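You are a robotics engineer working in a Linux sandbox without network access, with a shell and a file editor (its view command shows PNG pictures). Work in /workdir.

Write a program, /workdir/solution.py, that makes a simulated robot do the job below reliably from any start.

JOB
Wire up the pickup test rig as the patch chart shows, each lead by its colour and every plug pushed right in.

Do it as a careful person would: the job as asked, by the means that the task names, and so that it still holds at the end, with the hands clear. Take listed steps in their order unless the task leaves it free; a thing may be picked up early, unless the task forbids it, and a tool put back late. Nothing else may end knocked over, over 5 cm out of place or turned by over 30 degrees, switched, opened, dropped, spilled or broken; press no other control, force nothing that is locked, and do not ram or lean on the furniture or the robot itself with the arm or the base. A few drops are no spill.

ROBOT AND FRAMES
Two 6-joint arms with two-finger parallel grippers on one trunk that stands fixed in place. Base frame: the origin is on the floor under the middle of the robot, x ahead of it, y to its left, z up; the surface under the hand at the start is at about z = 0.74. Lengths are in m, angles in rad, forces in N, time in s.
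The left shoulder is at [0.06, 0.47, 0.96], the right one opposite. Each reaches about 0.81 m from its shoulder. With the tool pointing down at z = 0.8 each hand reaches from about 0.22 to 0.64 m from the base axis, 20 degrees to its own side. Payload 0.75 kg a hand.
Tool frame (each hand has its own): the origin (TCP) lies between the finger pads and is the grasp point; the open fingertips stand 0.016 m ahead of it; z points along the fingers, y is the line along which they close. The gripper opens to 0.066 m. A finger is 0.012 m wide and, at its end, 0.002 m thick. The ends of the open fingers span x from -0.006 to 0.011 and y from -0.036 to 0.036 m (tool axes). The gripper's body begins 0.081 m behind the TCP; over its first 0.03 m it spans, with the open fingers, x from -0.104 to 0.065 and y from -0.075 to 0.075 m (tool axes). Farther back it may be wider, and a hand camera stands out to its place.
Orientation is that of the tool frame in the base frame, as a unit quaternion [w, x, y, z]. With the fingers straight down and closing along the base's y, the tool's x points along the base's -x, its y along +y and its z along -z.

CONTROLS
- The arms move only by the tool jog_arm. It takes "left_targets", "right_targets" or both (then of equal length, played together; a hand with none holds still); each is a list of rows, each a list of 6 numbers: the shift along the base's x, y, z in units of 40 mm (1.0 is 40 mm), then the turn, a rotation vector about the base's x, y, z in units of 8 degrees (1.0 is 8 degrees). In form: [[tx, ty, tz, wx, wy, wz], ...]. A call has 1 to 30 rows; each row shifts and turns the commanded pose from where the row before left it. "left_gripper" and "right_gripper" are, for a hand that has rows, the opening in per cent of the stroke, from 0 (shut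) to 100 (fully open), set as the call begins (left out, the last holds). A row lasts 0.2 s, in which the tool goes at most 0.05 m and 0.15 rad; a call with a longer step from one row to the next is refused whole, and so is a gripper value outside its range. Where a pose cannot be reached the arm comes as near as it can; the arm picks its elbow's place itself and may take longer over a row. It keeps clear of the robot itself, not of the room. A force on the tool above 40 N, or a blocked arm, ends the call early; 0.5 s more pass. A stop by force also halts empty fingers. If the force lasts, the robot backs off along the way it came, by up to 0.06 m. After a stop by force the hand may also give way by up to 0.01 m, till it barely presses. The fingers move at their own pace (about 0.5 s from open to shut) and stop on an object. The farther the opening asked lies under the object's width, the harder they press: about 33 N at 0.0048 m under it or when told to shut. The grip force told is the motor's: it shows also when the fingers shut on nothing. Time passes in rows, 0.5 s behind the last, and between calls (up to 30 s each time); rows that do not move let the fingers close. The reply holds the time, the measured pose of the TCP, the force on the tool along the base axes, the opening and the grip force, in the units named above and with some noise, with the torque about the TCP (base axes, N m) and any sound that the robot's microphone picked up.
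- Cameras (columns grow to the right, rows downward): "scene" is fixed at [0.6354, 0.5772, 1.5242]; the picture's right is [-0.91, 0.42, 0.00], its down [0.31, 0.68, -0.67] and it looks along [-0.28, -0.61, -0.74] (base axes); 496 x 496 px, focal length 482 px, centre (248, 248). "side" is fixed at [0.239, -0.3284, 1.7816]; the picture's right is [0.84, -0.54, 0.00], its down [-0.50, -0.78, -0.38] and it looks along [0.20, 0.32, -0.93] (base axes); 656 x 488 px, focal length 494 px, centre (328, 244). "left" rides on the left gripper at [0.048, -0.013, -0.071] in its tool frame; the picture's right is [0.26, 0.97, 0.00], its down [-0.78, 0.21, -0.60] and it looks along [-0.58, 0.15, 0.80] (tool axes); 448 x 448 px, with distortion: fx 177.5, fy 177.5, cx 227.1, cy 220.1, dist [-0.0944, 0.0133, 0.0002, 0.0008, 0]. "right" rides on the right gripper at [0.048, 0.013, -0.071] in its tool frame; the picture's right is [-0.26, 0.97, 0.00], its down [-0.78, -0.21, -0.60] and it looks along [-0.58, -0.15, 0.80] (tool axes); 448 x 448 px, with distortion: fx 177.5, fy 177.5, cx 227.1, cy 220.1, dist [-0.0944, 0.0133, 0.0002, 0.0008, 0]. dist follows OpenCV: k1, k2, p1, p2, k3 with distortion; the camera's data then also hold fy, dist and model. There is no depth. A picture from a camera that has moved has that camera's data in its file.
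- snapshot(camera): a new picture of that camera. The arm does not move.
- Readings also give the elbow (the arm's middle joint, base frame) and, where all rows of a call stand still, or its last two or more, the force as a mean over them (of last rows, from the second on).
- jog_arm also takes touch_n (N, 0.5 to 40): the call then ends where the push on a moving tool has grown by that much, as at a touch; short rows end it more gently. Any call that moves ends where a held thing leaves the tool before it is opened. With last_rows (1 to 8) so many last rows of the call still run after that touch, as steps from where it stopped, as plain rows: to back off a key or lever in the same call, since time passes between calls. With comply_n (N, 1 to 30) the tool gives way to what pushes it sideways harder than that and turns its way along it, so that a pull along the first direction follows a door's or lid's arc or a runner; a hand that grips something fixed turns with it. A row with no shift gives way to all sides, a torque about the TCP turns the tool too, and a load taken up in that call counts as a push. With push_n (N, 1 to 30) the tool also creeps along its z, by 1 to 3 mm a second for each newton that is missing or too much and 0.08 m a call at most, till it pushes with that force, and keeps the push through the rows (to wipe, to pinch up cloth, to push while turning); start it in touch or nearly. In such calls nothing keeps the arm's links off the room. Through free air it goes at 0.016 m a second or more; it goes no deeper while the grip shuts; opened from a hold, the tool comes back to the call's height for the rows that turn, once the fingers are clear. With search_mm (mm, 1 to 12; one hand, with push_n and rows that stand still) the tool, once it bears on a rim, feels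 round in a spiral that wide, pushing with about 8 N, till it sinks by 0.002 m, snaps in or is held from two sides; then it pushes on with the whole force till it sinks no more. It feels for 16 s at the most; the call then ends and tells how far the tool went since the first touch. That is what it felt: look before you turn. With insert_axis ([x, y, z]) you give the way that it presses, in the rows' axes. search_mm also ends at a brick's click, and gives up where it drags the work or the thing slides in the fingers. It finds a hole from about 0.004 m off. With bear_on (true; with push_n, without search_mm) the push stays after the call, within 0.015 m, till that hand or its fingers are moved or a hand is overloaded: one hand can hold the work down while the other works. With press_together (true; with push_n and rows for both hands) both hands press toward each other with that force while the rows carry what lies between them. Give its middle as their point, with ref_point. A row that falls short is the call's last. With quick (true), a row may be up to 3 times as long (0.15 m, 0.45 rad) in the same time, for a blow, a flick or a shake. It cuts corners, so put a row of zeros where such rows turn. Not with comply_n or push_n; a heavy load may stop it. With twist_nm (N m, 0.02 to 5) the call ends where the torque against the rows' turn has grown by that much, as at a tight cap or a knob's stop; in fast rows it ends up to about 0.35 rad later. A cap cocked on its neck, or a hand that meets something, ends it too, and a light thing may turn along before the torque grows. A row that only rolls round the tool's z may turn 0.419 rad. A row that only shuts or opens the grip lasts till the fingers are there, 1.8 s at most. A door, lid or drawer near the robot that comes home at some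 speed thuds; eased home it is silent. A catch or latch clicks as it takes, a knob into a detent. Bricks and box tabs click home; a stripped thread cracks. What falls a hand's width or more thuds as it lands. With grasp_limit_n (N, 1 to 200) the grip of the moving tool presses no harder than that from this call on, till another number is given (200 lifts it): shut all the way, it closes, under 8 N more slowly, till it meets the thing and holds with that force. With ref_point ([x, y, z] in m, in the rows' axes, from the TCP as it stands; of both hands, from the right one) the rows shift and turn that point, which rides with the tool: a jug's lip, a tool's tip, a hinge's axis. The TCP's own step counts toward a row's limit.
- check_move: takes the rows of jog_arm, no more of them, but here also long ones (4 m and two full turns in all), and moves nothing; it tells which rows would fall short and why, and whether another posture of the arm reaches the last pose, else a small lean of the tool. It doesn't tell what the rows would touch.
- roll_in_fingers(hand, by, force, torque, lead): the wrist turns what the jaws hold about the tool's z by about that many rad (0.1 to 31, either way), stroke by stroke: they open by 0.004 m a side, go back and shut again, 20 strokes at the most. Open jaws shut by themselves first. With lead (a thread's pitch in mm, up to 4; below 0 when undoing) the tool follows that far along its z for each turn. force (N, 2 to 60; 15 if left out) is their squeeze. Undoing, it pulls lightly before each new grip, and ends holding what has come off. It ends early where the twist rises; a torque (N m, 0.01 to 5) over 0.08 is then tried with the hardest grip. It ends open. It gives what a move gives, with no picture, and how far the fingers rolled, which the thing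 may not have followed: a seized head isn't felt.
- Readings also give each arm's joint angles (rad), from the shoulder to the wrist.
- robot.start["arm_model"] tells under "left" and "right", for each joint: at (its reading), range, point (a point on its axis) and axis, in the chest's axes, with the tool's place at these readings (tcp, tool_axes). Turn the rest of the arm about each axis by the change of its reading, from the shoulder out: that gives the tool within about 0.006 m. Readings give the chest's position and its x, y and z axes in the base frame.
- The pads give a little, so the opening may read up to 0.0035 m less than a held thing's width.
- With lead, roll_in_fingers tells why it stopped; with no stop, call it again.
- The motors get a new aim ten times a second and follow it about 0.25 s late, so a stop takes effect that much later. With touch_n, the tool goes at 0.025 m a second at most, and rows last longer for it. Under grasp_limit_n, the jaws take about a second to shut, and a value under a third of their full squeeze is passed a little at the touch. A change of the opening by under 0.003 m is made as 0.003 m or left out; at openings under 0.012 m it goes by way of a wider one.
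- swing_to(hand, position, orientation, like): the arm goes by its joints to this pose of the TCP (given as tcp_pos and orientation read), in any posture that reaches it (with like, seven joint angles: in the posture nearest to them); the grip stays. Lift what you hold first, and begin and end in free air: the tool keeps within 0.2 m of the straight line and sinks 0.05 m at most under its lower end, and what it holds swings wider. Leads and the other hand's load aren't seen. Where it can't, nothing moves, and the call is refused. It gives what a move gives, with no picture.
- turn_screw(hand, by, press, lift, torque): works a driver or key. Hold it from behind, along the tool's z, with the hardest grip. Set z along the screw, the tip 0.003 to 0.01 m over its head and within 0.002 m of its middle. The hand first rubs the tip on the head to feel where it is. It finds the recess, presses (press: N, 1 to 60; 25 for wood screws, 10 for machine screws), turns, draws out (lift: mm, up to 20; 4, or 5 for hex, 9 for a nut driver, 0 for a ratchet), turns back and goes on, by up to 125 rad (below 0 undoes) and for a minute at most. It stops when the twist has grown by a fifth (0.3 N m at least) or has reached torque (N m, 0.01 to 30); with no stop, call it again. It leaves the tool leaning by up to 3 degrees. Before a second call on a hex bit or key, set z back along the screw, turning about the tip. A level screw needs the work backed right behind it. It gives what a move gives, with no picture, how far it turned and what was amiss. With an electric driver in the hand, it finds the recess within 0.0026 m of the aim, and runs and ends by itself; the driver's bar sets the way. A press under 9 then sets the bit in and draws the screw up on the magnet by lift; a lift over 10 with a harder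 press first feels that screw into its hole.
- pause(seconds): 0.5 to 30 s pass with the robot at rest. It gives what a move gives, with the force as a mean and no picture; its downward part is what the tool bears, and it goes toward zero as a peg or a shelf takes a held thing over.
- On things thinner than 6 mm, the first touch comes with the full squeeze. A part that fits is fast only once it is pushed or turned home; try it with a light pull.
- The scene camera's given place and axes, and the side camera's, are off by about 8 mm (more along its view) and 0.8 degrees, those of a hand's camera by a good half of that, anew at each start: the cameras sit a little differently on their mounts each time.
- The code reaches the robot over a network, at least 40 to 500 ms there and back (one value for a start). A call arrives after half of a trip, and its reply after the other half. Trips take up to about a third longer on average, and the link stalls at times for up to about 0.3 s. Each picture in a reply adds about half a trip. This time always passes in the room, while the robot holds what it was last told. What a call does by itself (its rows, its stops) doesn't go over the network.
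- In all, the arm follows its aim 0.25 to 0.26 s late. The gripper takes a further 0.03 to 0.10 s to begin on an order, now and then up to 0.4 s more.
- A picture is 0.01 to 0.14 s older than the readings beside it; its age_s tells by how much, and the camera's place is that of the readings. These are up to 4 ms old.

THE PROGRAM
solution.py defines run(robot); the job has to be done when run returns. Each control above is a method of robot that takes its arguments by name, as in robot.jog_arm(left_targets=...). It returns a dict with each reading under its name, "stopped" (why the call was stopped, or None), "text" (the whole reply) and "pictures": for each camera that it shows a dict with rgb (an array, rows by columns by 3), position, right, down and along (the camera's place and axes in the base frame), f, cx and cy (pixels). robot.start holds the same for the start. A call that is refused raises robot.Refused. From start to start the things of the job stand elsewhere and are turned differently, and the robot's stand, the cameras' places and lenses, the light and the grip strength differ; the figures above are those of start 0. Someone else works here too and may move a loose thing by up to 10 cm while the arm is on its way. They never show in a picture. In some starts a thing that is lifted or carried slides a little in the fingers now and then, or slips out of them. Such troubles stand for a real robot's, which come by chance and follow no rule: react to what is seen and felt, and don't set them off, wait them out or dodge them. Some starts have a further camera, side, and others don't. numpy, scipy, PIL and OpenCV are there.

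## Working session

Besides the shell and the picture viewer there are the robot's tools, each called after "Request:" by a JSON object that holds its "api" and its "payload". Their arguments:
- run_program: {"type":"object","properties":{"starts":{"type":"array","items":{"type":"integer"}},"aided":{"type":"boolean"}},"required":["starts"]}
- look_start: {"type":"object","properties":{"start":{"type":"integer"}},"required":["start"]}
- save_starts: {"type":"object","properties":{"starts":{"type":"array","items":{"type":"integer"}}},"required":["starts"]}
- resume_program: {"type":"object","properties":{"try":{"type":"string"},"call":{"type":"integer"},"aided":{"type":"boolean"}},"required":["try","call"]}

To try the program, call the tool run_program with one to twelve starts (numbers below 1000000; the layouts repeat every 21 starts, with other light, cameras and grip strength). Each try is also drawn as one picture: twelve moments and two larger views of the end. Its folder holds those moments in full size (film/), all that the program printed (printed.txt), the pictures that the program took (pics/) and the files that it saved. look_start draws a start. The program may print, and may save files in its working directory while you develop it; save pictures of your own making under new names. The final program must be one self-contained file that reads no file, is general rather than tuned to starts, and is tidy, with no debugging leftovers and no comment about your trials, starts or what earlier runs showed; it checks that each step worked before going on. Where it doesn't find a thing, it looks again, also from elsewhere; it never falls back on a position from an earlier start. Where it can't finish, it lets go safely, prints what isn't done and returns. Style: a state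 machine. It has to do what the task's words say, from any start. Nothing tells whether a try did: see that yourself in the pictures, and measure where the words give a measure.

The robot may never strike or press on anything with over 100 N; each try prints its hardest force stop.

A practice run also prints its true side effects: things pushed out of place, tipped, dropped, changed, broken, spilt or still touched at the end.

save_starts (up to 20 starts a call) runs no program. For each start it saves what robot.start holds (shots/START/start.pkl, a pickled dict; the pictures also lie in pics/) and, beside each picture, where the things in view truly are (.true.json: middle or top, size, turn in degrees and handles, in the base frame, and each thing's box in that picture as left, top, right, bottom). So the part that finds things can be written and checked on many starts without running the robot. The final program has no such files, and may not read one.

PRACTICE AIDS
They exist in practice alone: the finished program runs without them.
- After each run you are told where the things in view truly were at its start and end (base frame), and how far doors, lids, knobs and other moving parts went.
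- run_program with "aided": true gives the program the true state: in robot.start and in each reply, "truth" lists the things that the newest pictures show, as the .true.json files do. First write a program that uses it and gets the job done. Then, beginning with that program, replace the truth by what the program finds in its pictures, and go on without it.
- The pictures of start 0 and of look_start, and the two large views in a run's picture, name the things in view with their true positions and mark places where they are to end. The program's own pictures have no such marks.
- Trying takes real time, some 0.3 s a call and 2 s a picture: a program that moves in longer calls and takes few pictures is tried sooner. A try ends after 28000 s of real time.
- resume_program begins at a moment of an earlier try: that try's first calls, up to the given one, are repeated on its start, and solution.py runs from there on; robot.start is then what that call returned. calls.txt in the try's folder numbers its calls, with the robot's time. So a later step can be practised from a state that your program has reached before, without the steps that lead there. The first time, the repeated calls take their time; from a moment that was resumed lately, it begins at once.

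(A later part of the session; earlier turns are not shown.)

```bash
cd /workdir; cp -r src src_030; cat > sm.py <<'E'
import re,sys,glob
short=lambda s:s.replace('SWITCH ','S').replace('VOLUME ','V').replace('TONE ','T')
W={'the plug is not where it was':'notthere','found no way to take the plug':'noway','the pin did not find the socket':'nohole','did not find the plug':'notfound','the plug lies badly in the fingers':'badgrip','the fingers missed the plug':'missed','the plug slipped out of the fingers':'slipped'}
for d in sorted(glob.glob(f'runs/{sys.argv[1]}_start*'),key=lambda d:int(d.split('start')[1])):
    if sys.argv[2:] and d.split('start')[1] not in sys.argv[2:]: continue
    o=[];t=''
    for l in open(d+'/log.txt'):
        m=re.match(r'\[(\d+)\] (.*)',l)
        if not m:
            if 'Error' in l:o.append(l.strip())
            continue
        n,x=m.groups()
        if x.startswith('=='): t=re.search(r' t (\S+)',x).group(1)
        if x.startswith('SEATED'): o.append(short(x[7:].split(' att')[0])+';')
        elif x.startswith('STUCK'): o.append('st')
        elif x.startswith('SNAP'): o.append('sn')
        elif x.startswith('standing') and (x.endswith('False') or float(x.split()[1])>=1.2) and o and o[-1]=='sn': o.append('gap'+x.split()[1])
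        elif x.startswith('PINERR') and int(x.split()[-1])>2: o.append('x'+x.split()[-1])
        elif x.startswith('SETBACK'):
            y=x.split(' ',2)[2];o.append(f'{n}!'+W.get(y,'FORCE' if 'force on' in y else 'LEFT' if 'held thing' in y else y[:30]))
        elif x.startswith(('REFLY','RIG MOVED','LOST','REAL')): o.append(n+':'+x.split()[0])
        elif x.startswith('== lay_down'): o.append('lay')
    print('##',d[5:],t,' '.join(o))
E
python3 sm.py 030; cat > L.sh <<'E'
L () { echo "### $1"; awk -F'[][]' -v a=$2 -v b=$3 '$2>=a && $2<=b' runs/${R:-030}_start$1/log.txt | grep -v -E "${X:-== |\] push|places|sequels}" | cut -c1-${4:-210} | sed -E 's/ +/ /g'; }
E
```

```text
## 030_start3 1652.4 65:REFLY sn NECK; x3 sn S1; sn gap4.2 st st x7 st S2; 260!the plug is not in its socket 268!noway 289!missed 310!notthere 329!noway 343!badgrip lay st sn S3; sn BRIDGE; lay st sn METER; sn TOUT; sn SOUT; sn VIN; lay 655!LEFT st sn VOUT; sn TIN; 724!notfound 740!notfound 756!notfound 772!notfound 788!notfound 804!notfound 820!notfound 836!notfound 852!notfound 868!notfound
## 030_start4 1180.7 st sn NECK; sn S1; sn S2; x3 sn MIDDLE; sn S3; 262!found no way into the socket lay sn BRIDGE; 329!LEFT st sn METER; st sn TOUT; sn SOUT; sn VIN; lay x3 sn TIN; sn VOUT;
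## 030_start6 1163.5 sn NECK; sn S1; 145!LEFT st sn S2; x3 sn MIDDLE; sn S3; st sn BRIDGE; lay 327:REFLY sn METER; sn TOUT; sn SOUT; sn VIN; lay sn TIN; sn VOUT;
## 030_start7 1152.7 63:REFLY x7 sn NECK; sn S1; sn S2; x4 sn MIDDLE; sn S3; st sn BRIDGE; sn METER; st sn TOUT; x3 sn SOUT; sn VIN; lay sn TIN; st sn VOUT;
## 030_start9 1698.2 81!LEFT st sn NECK; sn S1; x11 st 209!the plug is not in its socket sn gap3.5 st st S2; sn MIDDLE; 359!LEFT st st sn S3; 423!LEFT st sn BRIDGE; sn METER; st sn TOUT; 555!LEFT st sn SOUT; x3 sn VIN; lay sn TIN; x3 sn VOUT;
## 030_start10 1281.5 60!LEFT 93!LEFT st sn NECK; x3 sn S1; 164!missed 193!LEFT st sn S2; sn MIDDLE; sn S3; st sn BRIDGE; x3 sn METER; sn TOUT; sn SOUT; x3 sn VIN; lay 492!FORCE lay 494!FORCE lay 496!FORCE lay 498!FORCE lay 500!FORCE lay 502!FORCE lay 504!FORCE lay 506!FORCE lay 508!FORCE lay 510!FORCE lay 512!FORCE lay 514!FORCE lay 516!FORCE lay 517!FORCE lay 519!FORCE lay 521!FORCE lay 544:RIG sn TIN; st sn VOUT;
## 030_start11 1267.9 60!LEFT sn NECK; sn S1; sn MIDDLE; sn S2; sn S3; st sn BRIDGE; sn METER; sn TOUT; 364!LEFT st sn SOUT; x4 429!LEFT st sn VIN; lay sn TIN; 517!LEFT lay x8 sn VOUT;
## 030_start12 1351.8 st sn NECK; x3 sn S1; 166!LEFT st sn S2; 197!badgrip lay 235!LEFT st sn MIDDLE; sn S3; sn BRIDGE; lay 358:REFLY x13 sn METER; st sn TOUT; sn SOUT; 543!LEFT st sn VIN; lay 589!a pose was out of reach sn TIN; st sn VOUT;
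## 030_start14 1490.0 st sn NECK; st sn S1; st sn S2; st sn MIDDLE; 273!LEFT st sn S3; x3 sn BRIDGE; lay sn METER; st sn TOUT; lay 461!a pose was out of reach st sn SOUT; sn VIN; lay st sn TIN; st sn VOUT;
## 030_start15 1142.0 st sn NECK; sn S1; x4 173!LEFT st sn S2; st sn MIDDLE; sn S3; st sn BRIDGE; sn METER; sn TOUT; x3 sn SOUT; sn VIN; lay sn TIN; sn VOUT;
## 030_start16 1421.6 x13 sn NECK; sn S1; st sn S2; sn MIDDLE; sn S3; 290!found no way into the socket lay sn BRIDGE; x13 st sn METER; st sn TOUT; 477!missed 490!FORCE 496!noway 502!noway 508!noway lay sn TIN; sn VOUT; 598!noway 604!noway 610!noway 616!noway 622!noway 628!noway 634!noway 640!noway 646!noway 652!noway
## 030_start17 1331.0 st sn S1; x4 st sn NECK; 181!noway 187!noway 193!noway 199!noway 205!noway st sn S3; x6 sn BRIDGE; 326:REFLY x3 sn METER; sn TOUT; lay sn SOUT; sn VIN; lay 487!a pose was out of reach lay sn TIN; sn VOUT; 565!noway 571!noway 577!noway 583!noway 589!noway 595!noway 601!noway 607!noway 613!noway 619!noway
```

```bash
cd /workdir && . L.sh; L 10 470 500 260; L 10 515 546 200 | tail -22; X='zzz' L 10 108 130 170 | grep -v '=='; sed -n '491,496p' runs/030_start10/calls.txt | cut -c1-250
```

```text
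### 10
[474] SNAP VOLUME IN attempt 1
[477] standing 0
[477] SEATED VOLUME IN attempt 1
[481] guesses ['<[104.3 279.2 -36. ] yaw -122 dip -0.0 s 0.93>', '<[137.2 256.3 -36. ] yaw -123 dip -0.0 s 0.92>']
[481] plan 9 5.04 <[104.3 279.2 -36. ] yaw -122 dip -0.0 s 0.93> left tilt -30 z [ 0.396 0.3053 -0.866 ] rest <[-175. -90. -32.] yaw 85 dip -0.0 s 0.00>
[485] measure <[103.3 280. -34.6] yaw -124 dip -0.3 s 0.91> <[104. 279.5 -35.8] yaw -124 dip -0.8 s 0.91> shift [-0.1 0.4 -0.2] base [np.float64(0.31)]
[490] width 0.0111 24.3 passes 2 miss [-2. 0.9 3. ]
[492] SETBACK yellow stopped in row 8 (left hand): the force on the tool passed its limit at 40 N (the readings are from after the stop); the commanded pose is now the measured one
[494] SETBACK yellow stopped in row 3 (left hand): the force on the tool passed its limit at 40 N (the readings are from after the stop); the commanded pose is now the measured one
[496] SETBACK yellow stopped in row 3 (left hand): the force on the tool passed its limit at 40 N (the readings are from after the stop); the commanded pose is now the measured one
[498] SETBACK yellow stopped in row 3 (left hand): the force on the tool passed its limit at 40 N (the readings are from after the stop); the commanded pose is now the measured one
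[500] SETBACK yellow stopped in row 4 (left hand): the force on the tool passed its limit at 40 N (the readings are from after the stop); the commanded pose is now the measured one
### 10
[516] SETBACK yellow stopped in row 4 (left hand): the force on the tool passed its limit at 40 N (the readings are from after the stop); the commanded pose is now the measured one
[517] SETBACK yellow stopped in row 4 (left hand): the force on the tool passed its limit at 40 N (the readings are from after the stop); the commanded pose is now the measured one
[519] SETBACK yellow stopped in row 4 (left hand): the force on the tool passed its limit at 40 N (the readings are from after the stop); the commanded pose is now the measured one
[521] SETBACK yellow stopped in row 4 (left hand): the force on the tool passed its limit at 40 N (the readings are from after the stop); the commanded pose is now the measured one
[524] guesses ['<[ 12.9 332.6 -36. ] yaw 173 dip -0.0 s 0.95>']
[526] plugs ['<[ 13.2 332.5 -34.9] yaw 172 dip 3.2 s 0.95>'] ['<[ 13.2 332.7 -34.4] yaw 171 dip 2.6 s 0.95>']
[526] plan 22 27.5 <[ 13.2 332.7 -34.4] yaw 171 dip 2.6 s 0.95> left tilt 0 z [ 0.0453 -0.0072 -0.9989] rest <[-175. -30. -32.] yaw 85 dip -0.0 s 0.00>
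[528] measure <[ 13.4 332.9 -34.4] yaw 170 dip 1.4 s 0.94> <[ 13.4 332.7 -34.4] yaw 171 dip 2.7 s 0.94> shift [-0.2 0. -0. ] base [np.float64(0.71)]
[533] width 0.0103 24.0 passes 2 miss [-1.3 -0. 0.7]
[544] RIG MOVED [ 0.481 -0.0146 0.7843 0.221 ] [ 0.5237 -0.0556 0.7843] -0.013846512391931026
[544] guesses ['<[-229.9 -69.6 -36. ] yaw 76 dip -0.0 s 0.92>', '<[-149.8 -14.2 -36. ] yaw 105 dip -0.0 s 0.87>']
[546] plugs ['<[-149.8 -14.1 -34. ] yaw 105 dip -11.7 s 0.90>', '<[-229.6 -69.1 -35.4] yaw 76 dip 0.1 s 0.92>'] ['<[-149.7 -14.1 -33.8] yaw 105 dip -11.2 s 0.90>', '<[-229.8 -69. -35. ] yaw 7
[546] plan 22 3.29 <[-229.8 -69. -35. ] yaw 76 dip -0.2 s 0.92> right tilt 37 z [ 0.0096 0.6041 -0.7969] rest None
### 10
[110] standing 0
[110] SEATED NECK attempt 1
[113] guesses ['<[-121.5 97.3 -36. ] yaw -139 dip -0.0 s 0.91>', '<[128.1 244.4 -36. ] yaw 2 dip 0.0 s 0.81>', '<[ 94.5 242.1 -36. ] yaw 5 dip 0.0 s 0.69>', '<[ 46.7 2
[115] plugs ['<[-125.4 94.7 -25. ] yaw -138 dip 40.7 s 0.95>'] ['<[-125.3 94.8 -25.1] yaw -138 dip 41.5 s 0.95>']
[115] sequels [('SWITCH 1', np.float64(0.0), 0)] SWITCH 1 point [ 1.7 0. 11.5] side 0 skew 0.0
[115] plan 36 0.35 <[-125.3 94.8 -25.1] yaw -138 dip 41.5 s 0.95> left tilt 42 z [ 0.1096 -0.1652 -0.9801] rest None
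[117] measure <[-125.1 94.4 -25.4] yaw -139 dip 40.2 s 0.95> <[-124.9 94.5 -25.6] yaw -137 dip 41.8 s 0.95> shift [ 0.3 -0.4 0.6] base [np.float64(0.52)]
[121] width 0.0111 23.9 passes 1 miss [ 0.6 1.2 -0.6]
[122] inhand 0.92 [0.4 0.3 0. ] 0.0111
[123] way 0.0 yaw 0 [ 0.91 0.63 1.64 -1.23 0.67 1.84]
[125] hole [-0.4 0.9 -0.5]
[125] cords {}
[125] inhand 0.87 [0.3 0.9 0. ] 0.0111
[129] peck [0. 0. 0.] 2 miss [0.6 0.2 0.4] at [ 0.2 -0.2 -0.4] toppled 0.0
[130] push 4 0 0.2 0 at [ 0.3 -0. -0.5] rot [ 0.1 -0.3 0.4] [-2. 5. 6.] False 
491 1007.8 s jog_arm
492 1009.9 s jog_arm
493 1011.1 s jog_arm
494 1012.8 s jog_arm
495 1014.0 s jog_arm
496 1015.7 s jog_arm
```

View /workdir/runs/030_start10/film.png

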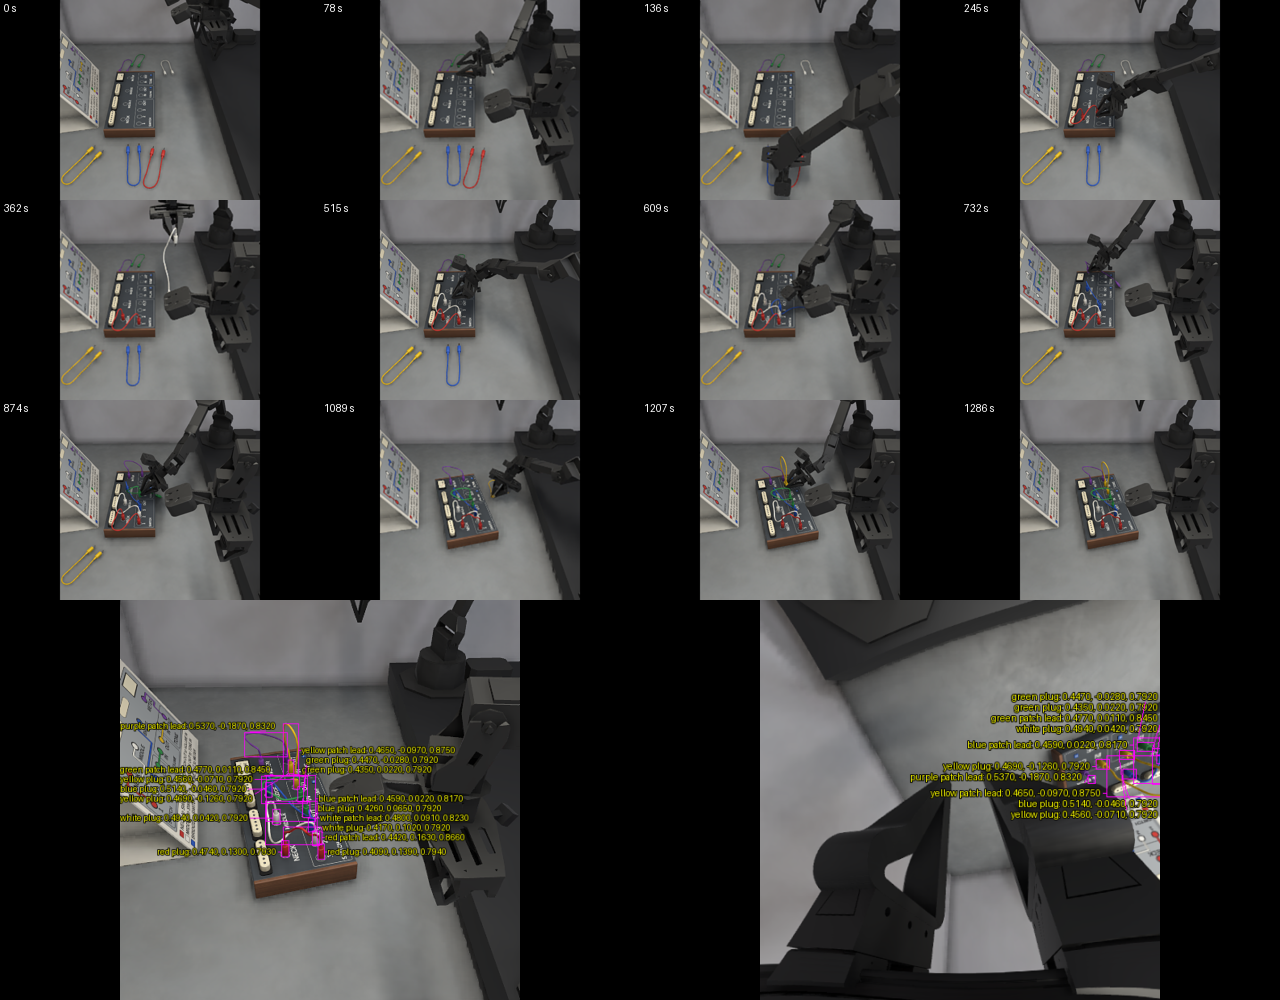

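```bash
cd /workdir && wc -l src/*.py && cat e.py mk.sh && cat src/h_job.py
```

```text
   137 src/a_base.py
   152 src/b_panel.py
   388 src/c_arm.py
   131 src/d_room.py
    70 src/dev.py
   284 src/e_leads.py
    52 src/f_chart.py
   288 src/g_plans.py
   565 src/h_job.py
  2067 total
LIMIT=3300
def run(robot): begin(robot)
#!/bin/bash
cd /workdir; cat src/[a-z]_*.py src/dev.py $1 > solution.py
# ---------------------------------------------------------------- the job

TABLE_HEIGHT = 0.74
CALIBRATION_POSES = ((-0.07, -0.05, 0.11, 0, 0), (-0.08, 0.03, 0.09, 0, 35), (-0.05, 0, 0.09, 75, 35), (-0.04, -0.1, 0.09, -25, 30),
                     (-0.05, -0.08, 0.1, 110, 5), (-0.05, -0.1, 0.1, -70, 0), (-0.05, -0.02, 0.08, 40, 15))
CHART_POSES = ((-0.04, 0, 0.15, 0, 72), (-0.04, -0.08, 0.15, 15, 72), (-0.08, 0.05, 0.18, -10, 68), (-0.04, -0.12, 0.17, -5, 75),
               (-0.04, 0.08, 0.17, 15, 75), (0.02, 0, 0.17, 0, 70))
SURVEY_SPOTS = ((-0.05, 0.31), (-0.05, -0.31), (0.13, 0.32), (0.13, -0.32), (-0.17, 0.1), (-0.17, -0.1),
                (0, 0.1), (0, -0.1), (-0.15, 0.42), (-0.15, -0.42), (0.05, 0.48), (0.05, -0.48))
PATIENCE, MOST_ATTEMPTS, MOST_SETBACKS = 5, 15, 60
LANDING_X = -0.16
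HOME_GAP = 0.0012


class Job:
    """The state machine: each state is a method that returns the next state."""

    def __init__(self, robot):
        self.link = Link(robot)
        self.arms = [Arm(self.link, "left"), Arm(self.link, "right")]
        self.calibration = Calibration(self.arms, TABLE_HEIGHT)
        self.room = Room(TABLE_HEIGHT)
        self.generator = np.random.default_rng(0)
        self.arm, self.parked, self.setbacks = self.arms[1], set(), 0
        self.wiring, self.plugged, self.last_seen, self.snapped, self.home = {}, {}, {}, set(), set()
        self.attempts, self.detours = Counter(), Counter()
        self.task = self.colour = self.socket = self.planners = self.planner = None
        self.views = self.plugs = self.plug = self.grasp = self.rest = None
        self.held = self.yaw = self.landing = self.insertion = None
        self.side = self.flights = 0

    def run(self, state):
        while state:
            trace(self, state)
            try:
                state = state()
            except (Setback, self.link.robot.Refused) as setback:
                say('SETBACK', self.colour, setback)
                self.setbacks += 1
                state = self.recover if self.setbacks < MOST_SETBACKS else None

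    # ---- helpers

    def noise(self):
        """Noise for the plans' costs that grows with each attempt, so that a failed way is not simply repeated."""
        return min(0.3 * (self.attempts[self.task] - 1), 1.0) * self.generator.random()

    def travel(self, goal, opening=None, step=0.035, allowed=None):
        arm = self.arm
        width = max(arm.reading("gripper_width"), (opening or 0) / 100 * STROKE)
        cargo = [(*self.held.at(along), 0.003) for along in (0.01, PIN_TIP - 0.003)] if self.held else ()
        path = self.room.route(arm, arm.joints, goal, width, step, cargo, allowed)
        if path is None:
            raise Setback("found no free way for the hand")
        arm.follow(path, opening=opening, still=1)

    def park(self):
        arm = self.arm
        if arm not in self.parked:
            self.travel(arm.inverse(np.array([0.3, -0.42 * arm.side, 1.03]), leaning(0, 0)), step=0.045)
            self.parked.add(arm)

    def use(self, arm):
        if arm is not self.arm:
            self.park()
        self.arm = arm
        self.parked.discard(arm)

    def look(self, tag=''):
        camera = self.arm.look()
        if self.calibration.follow_rig(camera):
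            say('RIG MOVED', self.calibration.rig, self.room.origin, self.room.yaw)
            self.room.update(self.calibration.rig, self.plugged)
        keep(camera, f'{self.colour}_{tag}', fingers=camera.fingers, room=self.room, pose=self.arm.pose)
        return View(camera, self.room)

    def look_at(self, target, distances, tag='', arms=None, **wishes):
        """A view of target by the hand that suits it, or None."""
        for arm in arms or sorted(self.arms, key=lambda arm: norm(target - arm.shoulder) - 0.12 * (arm is self.arm)):
            q = self.room.viewpoint(arm, target, distances, **wishes)
            if q is not None:
                self.use(arm)
                self.travel(q, opening=100)
                return self.look(tag)
        return None

    def look_across(self, plug, sight, arm, distances, tag=''):
        """A view of a plug that tells how far along the line of sight it is, or None."""
        def slant_cost(slant):
            return 5 * max(0.7 - abs(np.cross(slant, sight) @ plug.direction), 0) + 0.5 * (1 - slant[2])

        return self.look_at(plug.middle, distances, tag, [arm], slant_cost=slant_cost)

    def free_plugs(self, view, colour):
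        """The plugs of a lead that a view seems to show outside the sockets, likeliest first."""
        plugs = []
        for plug in sorted((lying_plug(view, colour, point) for point in view.blobs(colour)[:5]), key=lambda plug: -plug.score):
            if plug.score > 0.45 and all(norm(plug.middle - other.middle) > 0.01 for other in plugs):
                plugs.append(plug)
        return plugs

    def sequel_cost(self, socket):
        """About what the lead's second plug will cost if its first one goes into this socket."""
        other = next(name for name in self.wiring[self.colour] if name != socket)
        if other in self.plugged:
            return 0
        planner = Planner(self.room.with_plug(socket, self.colour), self.arms, other, socket, self.noise)
        return planner.least_cost + 0.5 * (SOCKETS[socket][0] > SOCKETS[other][0])

    def partner_side(self, plug):
        """1 where the lead's other plug lies beside this one on its left, -1 on its right, else 0."""
        offsets = [(other.middle - plug.middle) @ plug.axes for other in self.plugs]
        return next((np.sign(y) for x, y, _ in offsets if abs(x) < 0.03 and 0.025 < abs(y) < 0.06), 0)

    def side_cost(self, plug, planner):
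        """A cord curls to the side on which its other plug lay. That should be toward its other socket or the rig's middle."""
        y = SOCKETS[planner.socket][1]
        other = next(SOCKETS[name][1] for name in self.wiring[self.colour] if name != planner.socket)
        wanted = np.sign(y if abs(y) > 0.13 else y - other)
        return 0 if planner.anchor else 0.75 * (1 - wanted * self.partner_side(plug))

    def turn(self, task):
        """The round in which a task is due. A plug that stays stuck is tried again after each further plug has gone in."""
        if task in self.plugged:
            return max(self.attempts[task] - 1 - (len(self.plugged) - 1 - list(self.plugged).index(task)), 0)
        return self.attempts[task] // PATIENCE

    def least_score(self):
        """How well a plug has to show in the pictures; less with each attempt, since something may lie on it."""
        return max(0.78 - 0.06 * self.attempts[self.task], 0.5)

    def find_socket(self, camera):
        """Where a hand's own picture shows the socket, or None."""
        expected = self.calibration.on_panel(camera)
        for reaches, spread in (((), (0.0015, 0.006)), ((8, 4), (0.003, 0.006)), ((20, 8, 4), (0.01, 0.03))):
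            found = track_panel(expected, reaches, spread)
            if found:
                return camera.place + camera.axes @ found[0].axes.T @ (np.r_[SOCKETS[self.socket], 0] - found[0].place)
        return None

    def seen_in_hand(self, view):
        """The held plug as a view shows it, slid along its own axis."""
        pose = self.arm.pose
        seen = self.held.out_of_frame(*pose).refined([view], self.colour, (0.002, 0.0005, 0, 0, 0)).in_frame(*pose)
        say('inhand', round(seen.score, 2), np.round((seen.middle - self.held.middle) @ self.held.axes * 1000, 1), self.arm.reading('gripper_width'))
        slide = (seen.middle - self.held.middle) @ self.held.direction * (seen.score > 0.7)
        return Plug(self.held.at(slide), self.held.direction, seen.score, self.held.axes[:, 1])

    def landing_spot(self):
        """Where in front of the rig to let a lead's loose end down, so that its cord passes well beside the socket."""
        x, y = SOCKETS[self.socket]

        def cost(spot):
            swing = self.yaw - self.room.yaw + np.arctan2(spot - y, x - LANDING_X) - 0.38 * self.side
            return 2 * max(0.8 - abs(swing), 0) + 0.3 * (swing * self.side > 0) + 4 * abs(spot - y) + 15 * max(abs(spot) - 0.1, 0)

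        return self.room.to_base((LANDING_X, min(y + np.linspace(-0.08, 0.08, 17), key=cost), -RIG_HEIGHT))

    def hover(self):
        """The joints that hold the plug upright over its socket."""
        axes = upright(self.held, self.yaw)
        q = self.arm.inverse(self.room.socket(self.socket) + HOVER * UP - axes @ self.held.at(PIN_TIP), axes)
        if q is None:
            raise Setback("the socket is out of reach")
        return q

    def check_home(self):
        """Looks at the plug in the socket; returns the socket's place and the gap under the plug's barrel.

        A plug is home once it has snapped and shows no gap. After several further pushes one of the two signs will do.
        """
        view = self.look('standing')
        hole = self.find_socket(view.camera)
        gap = 0.004 if hole is None else view.gap(self.colour, hole)
        signs = (self.socket in self.snapped) + int(gap < HOME_GAP)
        say('standing', hole is not None and round(gap * 1000, 1))
        if signs + (self.attempts[self.socket] > 3) >= 2:
            say('SEATED', self.socket, 'attempt', self.attempts[self.task])
            self.home.add(self.socket)
        return self.room.socket(self.socket) if hole is None else hole, gap

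    def is_plugged(self, plug):
        return plug.dip > 1 and any(norm(plug.middle - self.room.socket(name) - 0.012 * UP) < 0.012 for name in self.plugged)

    def check_grip(self):
        if self.arm.reading("gripper_width") < 0.008:
            raise Setback("the plug slipped out of the fingers")

    def lift(self):
        arm = self.arm
        place, axes = arm.pose
        for shift in (0.035 * UP, 0.03 * UP - 0.02 * axes[:, 2], 0.015 * UP):
            path = arm.line(arm.joints, place + shift, step=0.012)
            if path:
                arm.follow(path)
                return

    def withdraw(self):
        """Draws the open fingers back from the plug that they have let go."""
        arm = self.arm
        place, axes = arm.pose
        for shift in (0.012 * UP - 0.045 * axes[:, 2], -0.035 * axes[:, 2], 0.03 * UP - 0.02 * axes[:, 2], 0.04 * UP):
            path = arm.line(arm.joints, place + shift, step=0.012)
            if path:
                arm.follow(path, still=1)
                return

    def stops_at(self, points, goal):
        """Joints that bring the held plug to these points, one after the other, on its way to the joints of goal."""
        arm, stops = self.arm, [goal]
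        here, axes = arm.joints, arm.forward(goal)[1]
        for point in points[::-1]:
            turns = [rot_z(k * np.pi / 12) @ each for k in range(24) for each in (axes, arm.pose[1])]
            for nearer in (0, 0.03, 0.06, 0.1):
                spot = point + nearer * unit(arm.shoulder - point)
                poses = [arm.inverse(spot - turned @ self.held.middle, turned) for turned in turns]
                poses = [q for q in poses if arm.slack(q) > 0.1 and self.room.clearance(arm, q, 0.012) > 0.012]
                if poses:
                    stops.insert(0, min(poses, key=lambda q: norm(q - stops[0]) ** 2 + 0.3 * norm(q - here) ** 2))
                    break
        return stops[:-1]

    def bring(self, goal, root=None, reach=CORD_REACH):
        """Carries the held plug to the joints of goal, never farther from root than its cord reaches."""
        arm = self.arm

        def span(q):
            return norm(self.held.out_of_frame(*arm.forward(q)).at(PLUG_TAIL) - root)

        limit = None if root is None else max(reach, span(arm.joints) + 0.005, span(goal) + 0.005)
        self.travel(goal, step=0.025, allowed=limit and (lambda q: span(q) < limit))
        self.last_seen[self.colour] = arm.locate(self.held.middle)
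        self.check_grip()

    def fly(self, spot, goal):
        """Lifts the held lead clear of everything, and lets its hanging plug down at spot."""
        arm, room = self.arm, self.room
        over = spot - HANG_AHEAD * unit(arm.forward(goal)[1][:, 2] * (1, 1, 0))
        heights = room.table + HANG_DROP + np.array([0.17, 0.15, -0.012])
        for q in self.stops_at([np.r_[point[:2], z] for point, z in zip((arm.pose[0], over, over), heights)], goal):
            self.bring(q)

    # ---- states

    def start(self):
        for arm in self.arms:
            self.arm = arm
            self.park()
        return self.calibrate

    def calibrate(self):
        for arm in self.arms:
            self.use(arm)
            for x, y in ((0.43, 0.03), (0.4, 0.1), (0.43, -0.05), (0.48, 0.05)):
                if not self.calibration.count(arm):
                    self.calibrate_at(np.array([x, y - 0.13 * (arm.side > 0), 0.91]), 10, 10)
            for x, y, z, yaw, tilt in CALIBRATION_POSES:
                if 0 < self.calibration.count(arm) < 9:
                    self.calibrate_at(self.room.to_base((x, arm.side * y + 0.06 * (arm.side < 0), z)), yaw, tilt)
            if self.calibration.count(arm) < 4:
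                raise Setback("did not see the rig")
        say('cal', self.calibration.rig, [(self.calibration.count(a), a.offsets, a.mount_error) for a in self.arms])
        return self.read_chart

    def calibrate_at(self, place, yaw, tilt):
        arm = self.arm
        for nearer in (0, 0.03, 0.06, 0.09):
            q = arm.inverse(place + nearer * unit((arm.shoulder - place) * (1, 1, 0)), leaning(arm.side * rad(yaw), rad(tilt)))
            if arm.slack(q) > 0.05:
                self.travel(q)
                if self.calibration.add(arm, arm.look()):
                    self.room.update(self.calibration.rig, self.plugged)
                return

    def read_chart(self):
        room = self.room
        for arm, (x, y, z, yaw, tilt) in product(self.arms[::-1], CHART_POSES):
            q = arm.inverse(room.origin + (x, y, z), leaning(rad(yaw), rad(tilt)))
            if arm.slack(q) > 0.05 and room.clearance(arm, q, STROKE) > 0.015:
                self.use(arm)
                self.travel(q)
                chart = read_wiring(self.look('chart'), room.table)
                say('chart', chart)
                if chart:
                    self.wiring, place, axes = chart
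                    room.hard.put("chart", place - axes @ (0.008, 0, 0.02), axes, (0.155, 0.215, 0.025))
                    return self.survey
        raise Setback("could not read the chart")

    def survey(self):
        scores = Counter()
        for x, y in sorted(SURVEY_SPOTS[:4], key=lambda spot: spot[1]):
< truncated 12 characters >view = self.look_at(self.room.to_base((x, y, -RIG_HEIGHT)), (0.24,), 'survey')
            for colour in self.wiring if view else ():
                for plug in self.free_plugs(view, colour)[:1]:
                    score = plug.score - norm(plug.middle - view.camera.place)
                    if score > scores[colour]:
                        scores[colour], self.last_seen[colour] = score, plug.middle
        say('survey', self.last_seen, {k: round(float(v), 2) for k, v in scores.items()})
        return self.choose

    def choose(self):
        """Takes the leads of the back row first, from left to right; one that keeps failing waits for the others."""
        order = sorted(self.wiring, key=lambda colour: max(SOCKETS[name] for name in self.wiring[colour]), reverse=True)
        tasks = [(colour, *(name for name in self.wiring[colour] if name not in self.plugged)) for colour in order]
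        stuck = [name for name in self.plugged if name not in self.home]
        tasks = [task for task in stuck + [task for task in tasks if task[1:]] if self.attempts[task] < MOST_ATTEMPTS]
        if not tasks:
            return self.finish
        self.task = min(tasks, key=self.turn)
        self.attempts[self.task] += 1
        if self.task in stuck:
            self.socket, self.colour = self.task, self.plugged[self.task]
            return self.regrip
        self.colour, *free = self.task
        anchor = next((name for name in self.wiring[self.colour] if name in self.plugged), None)
        self.planners = [Planner(self.room, self.arms, name, anchor, self.noise) for name in free]
        return self.find

    def find(self):
        room, colour, anchor = self.room, self.colour, self.planners[0].anchor
        spots = [room.to_base((x, y, -RIG_HEIGHT)) for x, y in SURVEY_SPOTS]
        if anchor:
            spots = [room.socket(anchor) + room.axes @ (x, y, 0) for x, y in product((-0.12, 0.04), (0, -0.13, 0.13))]
        if colour in self.last_seen:
            spots = [self.last_seen[colour]] + sorted(spots, key=lambda spot: norm(spot - self.last_seen[colour]))
        for number, spot in enumerate(spots):
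            wide = self.look_at(np.r_[spot[:2], room.level(spot) + 0.01], (0.17, 0.23) if number == 0 else (0.23,), 'wide')
            guesses = self.free_plugs(wide, colour) if wide else []
            say('guesses', [show(self, g) for g in guesses])
            self.views, self.plugs = [wide], [plug for plug in guesses if plug.score > 0.88]
            if self.plugs and not anchor and self.attempts[self.task] == 1:
                return self.plan
            for guess in guesses[:2]:
                close = self.look_across(guess, unit(wide.camera.place - guess.middle), wide.camera.arm, (0.14, 0.18, 0.22), 'close')
                if close:
                    self.views = [wide, close]
                    near = [plug for plug in self.free_plugs(close, colour) if norm(plug.middle - guess.middle) < 0.1]
                    plugs = [spatial_plug(self.views, colour, plug.middle, room.table) for plug in near[:3]]
                    self.plugs = [plug.sharpened(self.views, colour) for plug in plugs
                                  if plug.score > self.least_score() and not self.is_plugged(plug)]
                    say('plugs', [show(self, p) for p in plugs], [show(self, p) for p in self.plugs])
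                    if self.plugs:
                        return self.plan
        raise Setback("did not find the plug")

    def plan(self):
        """Takes the best way of getting the plug into its socket, by way of a resting place if need be."""
        plugs, view = self.plugs, self.views[-1]
        sequels = {planner: self.sequel_cost(planner.socket) for planner in self.planners}
        ways = [(cost + sequel + self.side_cost(plug, planner), planner, *rest) for planner, sequel in sequels.items()
                for plug in plugs for cost, *rest in planner.direct_ways(plug, view)]
        best = min(sequels, key=lambda planner: planner.least_cost + sequels[planner])
        detour = best.least_cost + sequels[best] + 2.5 + 1.5 * self.detours[self.task]
        if all(way[0] > detour for way in ways):
            ways += [(cost + detour, best, *rest) for cost, *rest in best.indirect_ways(plugs, view)]
        if not ways:
            raise Setback("found no way to take the plug")
        cost, self.planner, self.grasp, self.plug, self.rest = min(ways, key=lambda way: way[0] + 0.15 * (way[2].arm is not self.arm))
        self.socket, self.side, self.flights = self.planner.socket, self.partner_side(self.plug), 0
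        if not self.rest:
            self.grasp = self.planner.deepest(self.grasp, self.plug)
        say('sequels', [(p.socket, round(p.least_cost, 1), round(s, 1)) for p, s in sequels.items()], self.socket, 'point', np.round(self.grasp.point * 1000, 1), 'side', self.side, 'skew', self.grasp.skew)
        self.last_seen[self.colour] = self.plug.middle
        say('plan', len(ways), round(cost, 2), show(self, self.plug), self.grasp.arm.name, 'tilt', round(np.degrees(self.grasp.tilt)), 'z', self.grasp.pose(self.plug)[1][:, 2], 'rest', self.rest and show(self, self.rest))
        return self.measure

    def measure(self):
        """Fixes the plug's pose from the side and from just before the grasp."""
        grasp, plug, colour, arm = self.grasp, self.plug, self.colour, self.grasp.arm
        before = grasp.joints(self.room, plug)[1]
        sight = unit(arm.camera_pose(before)[0] - plug.middle)

        def suits(view):
            offset = view.camera.place - plug.middle
            return view.camera.arm is arm and norm(offset) < 0.19 and abs(np.cross(unit(offset), sight) @ plug.direction) > 0.5

        views = [view for view in self.views if suits(view)]
        if not views:
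            view = self.look_across(plug, sight, arm, (0.125, 0.15, 0.18), 'side')
            views = [view] if view else self.views
        self.use(arm)
        self.travel(before, opening=70)
        views = views + [self.look('before')]
        rough = plug.refined(views, colour, (0.004, 0.004, 0.003, 0.1, 0.1), 9)
        self.plug = rough.sharpened(views, colour).sharpened(views, colour)
        say('measure', show(self, rough), show(self, self.plug), 'shift', np.round((self.plug.middle - plug.middle) @ plug.axes * 1000, 1), 'base', [round(abs(np.cross(unit(v.camera.place - plug.middle), sight) @ plug.direction), 2) for v in views[:-1]])
        if rough.score < self.least_score() - 0.02 or self.is_plugged(rough) or not grasp.joints(self.room, self.plug, -0.003):
            raise Setback("the plug is not where it was")
        return self.pick

    def pick(self):
        arm, grasp, plug = self.arm, self.grasp, self.plug
        axes = grasp.pose(plug)[1]
        goal = plug.at(GRIP_ALONG)
        arm.follow([], still=1, opening=grasp.opening)
        approach = Approach(arm, axes, grasp.point, -0.018 * axes[:, 2])
        approach.line_up(goal, 0.35, lambda miss: (abs(miss @ plug.axes) < (0.002, 0.002, 0.001)).all())
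        miss = approach.glide(goal, (0.23, 0.11, 0))
        width = arm.grip(0)
        say('width', width, arm.reading('grasp_force'), 'passes', approach.passes, 'miss', np.round(miss @ plug.axes * 1000, 1))
        if not 0.008 < width < 0.028:
            raise Setback("the fingers missed the plug")
        held, self.grasp = plug.in_frame(*arm.pose), grasp.squared()
        self.held = Plug(held.middle * (1, 0, 1), unit(held.direction * (1, 0, 1)), across=held.axes[:, 1])
        if not self.rest:
            self.held = self.seen_in_hand(self.look('shut'))
            if width > 0.0125 or self.held.score < 0.4 or abs((self.held.middle - grasp.held.middle) @ self.held.direction) > 0.005:
                raise Setback("the plug lies badly in the fingers")
        self.lift()
        self.check_grip()
        return self.lay_down if self.rest else self.carry

    def lay_down(self):
        arm, room = self.arm, self.room
        place, axes = self.grasp.pose(self.rest)
        above = self.grasp.joints(room, self.rest)[1]
        if not self.planner.anchor:
            self.fly(self.rest.at(-0.1), above)
        self.bring(above, self.planner.cord_root)
        arm.move(place, axes, 0.006)
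        self.held = None
        self.detours[self.task] += 1
        arm.grip(PICK_OPENING)
        self.last_seen[self.colour] = self.rest.middle
        self.withdraw()
        return self.choose

    def carry(self):
        way = self.planner.insertion(self.arm, self.held)
        if way is None:
            raise Setback("found no way into the socket")
        self.yaw = way[1]
        say('way', round(way[0], 2), 'yaw', round(np.degrees(self.yaw - self.room.yaw)), np.round(self.hover(), 2))
        if self.planner.anchor:
            self.bring(self.hover(), self.planner.cord_root)
        else:
            self.landing = self.landing_spot()
            return self.drape
        return self.aim

    def drape(self):
        """Lets a lead's loose end down at its landing spot, and takes the held plug on to its socket."""
        say('landing', np.round(self.room.to_panel(self.landing) * 1000))
        self.flights += 1
        self.fly(self.landing, self.hover())
        self.bring(self.hover(), self.landing, CORD_REACH + 0.04)
        return self.aim

    def aim(self):
        """Finds the socket in the hand's own picture, and sees whether the plug has slid."""
        arm = self.arm
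        view = self.look('hover')
        hole = self.find_socket(view.camera)
        if hole is None:
            say('LOST SOCKET')
            arm.move(arm.pose[0] + 0.06 * UP)
            self.look('high')
            self.bring(self.hover())
            view = self.look('hover')
            hole = self.find_socket(view.camera)
        say('hole', hole is not None and np.round((hole - self.room.socket(self.socket)) * 1000, 1))
        hole = self.room.socket(self.socket) if hole is None else hole
        beside = view.cord_beside(self.colour, hole, self.yaw)
        say('cords', {c: round(float(view.cord_beside(c, hole, self.yaw)) * 1000) for c in self.wiring if abs(view.cord_beside(c, hole, self.yaw)) < 0.03})
        if abs(beside) < 0.0075 and not self.planner.anchor and self.flights < 3:
            say('REFLY')
            away = np.sign(beside if abs(beside) > 0.002 else -self.room.to_panel(self.landing)[1])
            self.landing = self.landing + 0.05 * away * self.room.axes[:, 1]
            return self.drape
        seen = self.seen_in_hand(view)
        if norm(seen.middle - self.held.middle) > 0.0015:
            self.held = seen
        shot(self.link, 'scene', '_hover')
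        self.insertion = Insertion(arm, self.held, self.yaw, hole)
        return self.feel

    def feel(self):
        """Feels for the socket with the pin."""
        while not self.insertion.peck():
            self.check_grip()
        return self.push

    def push(self):
        self.insertion.push()
        if not self.insertion.inside:
            raise Setback("the plug did not go in")
        return self.release

    def release(self):
        """Lets go of a plug that stands in its socket."""
        if self.insertion.snapped:
            self.snapped.add(self.socket)
        say('SNAP' if self.insertion.snapped else 'STUCK', self.socket, 'attempt', self.attempts[self.task])
        if self.socket not in self.plugged and self.landing is not None:
            self.last_seen[self.colour] = self.landing + 0.04 * self.room.axes[:, 0]
        self.plugged[self.socket], self.held, self.insertion = self.colour, None, None
        self.room.update(self.calibration.rig, self.plugged)
        self.arm.grip(RELEASE_OPENING)
        self.withdraw()
        return self.inspect

    def inspect(self):
        """Checks whether the plug just let go is right in."""
        self.check_home()
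        shot(self.link, 'scene')
        return self.choose

    def regrip(self):
        """Takes a fresh, deep grip on a plug that has stuck in its socket."""
        planner = Planner(self.room, self.arms, self.socket, None, self.noise)
        grasps = [Grasp(grasp.arm, grasp.tilt, deeper=0.004) for grasp, _ in planner.direct_grasps]
        ways = [(planner.insertion(grasp.arm, grasp.held), grasp) for grasp in grasps]
        ways = [(way[0] + 3 * abs(grasp.tilt - DIRECT_TILTS[0]) + 0.3 * (grasp.arm is not self.arm), way[1], grasp) for way, grasp in ways if way]
        if not ways:
            raise Setback("found no way to the stuck plug")
        _, yaw, grasp = min(ways, key=lambda way: way[0])
        arm, axes = grasp.arm, upright(grasp.held, yaw)
        self.use(arm)
        self.travel(arm.inverse(self.room.socket(self.socket) + 0.022 * UP - axes @ grasp.point - 0.036 * axes[:, 2], axes), opening=PICK_OPENING)
        hole, gap = self.check_home()
        if self.socket in self.home:
            self.withdraw()
            return self.choose
        plug = Plug(hole + (PIN_TIP - PIN_LENGTH + min(gap + 0.0005, 0.007)) * UP, -UP)
        goal = plug.at(GRIP_ALONG)
        approach = Approach(arm, axes, grasp.point + arm.pin_error, -0.018 * axes[:, 2])
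        approach.line_up(goal, 0.35, lambda miss: (abs(miss @ rot_z(yaw)) < (0.002, 0.001, 0.0015)).all())
        approach.glide(goal, (0.23, 0.11, 0))
        width = arm.grip(0)
        say('REGRIP', arm.name, round(np.degrees(yaw - self.room.yaw)), width)
        if width < 0.008:
            del self.plugged[self.socket]
            self.snapped.discard(self.socket)
            self.last_seen[self.colour] = hole
            self.room.update(self.calibration.rig, self.plugged)
            raise Setback("the plug is not in its socket")
        standing = Plug(np.r_[arm.locate(grasp.point)[:2], plug.middle[2]], -UP, across=axes[:, 1])
        self.insertion = Insertion(arm, standing.in_frame(*arm.pose), yaw, hole)
        return self.push

    def recover(self):
        """Frees the hand after a setback. A plug that is in its socket stays there; any other is laid down."""
        arm, insertion = self.arm, self.insertion
        if insertion and (insertion.inside or self.socket in self.plugged):
            return self.release
        self.insertion = None
        if self.held and 0.003 < arm.reading("gripper_width") < 0.028 and self.detours[self.task] < MOST_ATTEMPTS:
            self.detours[self.task] += 1
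            self.lift()
            rest = self.planner.rest_for(self.grasp, self.planner.resting_places() + [self.plug])
            if rest:
                self.rest = rest[1]
                return self.lay_down
        self.held = None
        arm.grip(PICK_OPENING)
        self.withdraw()
        return self.choose if self.wiring else self.calibrate

    def finish(self):
        self.park()
        missing = [name for name in SOCKETS if name not in self.home]
        if missing:
            print("Not done: no plug is seated in " + ", ".join(missing) + ".")
        return None
```

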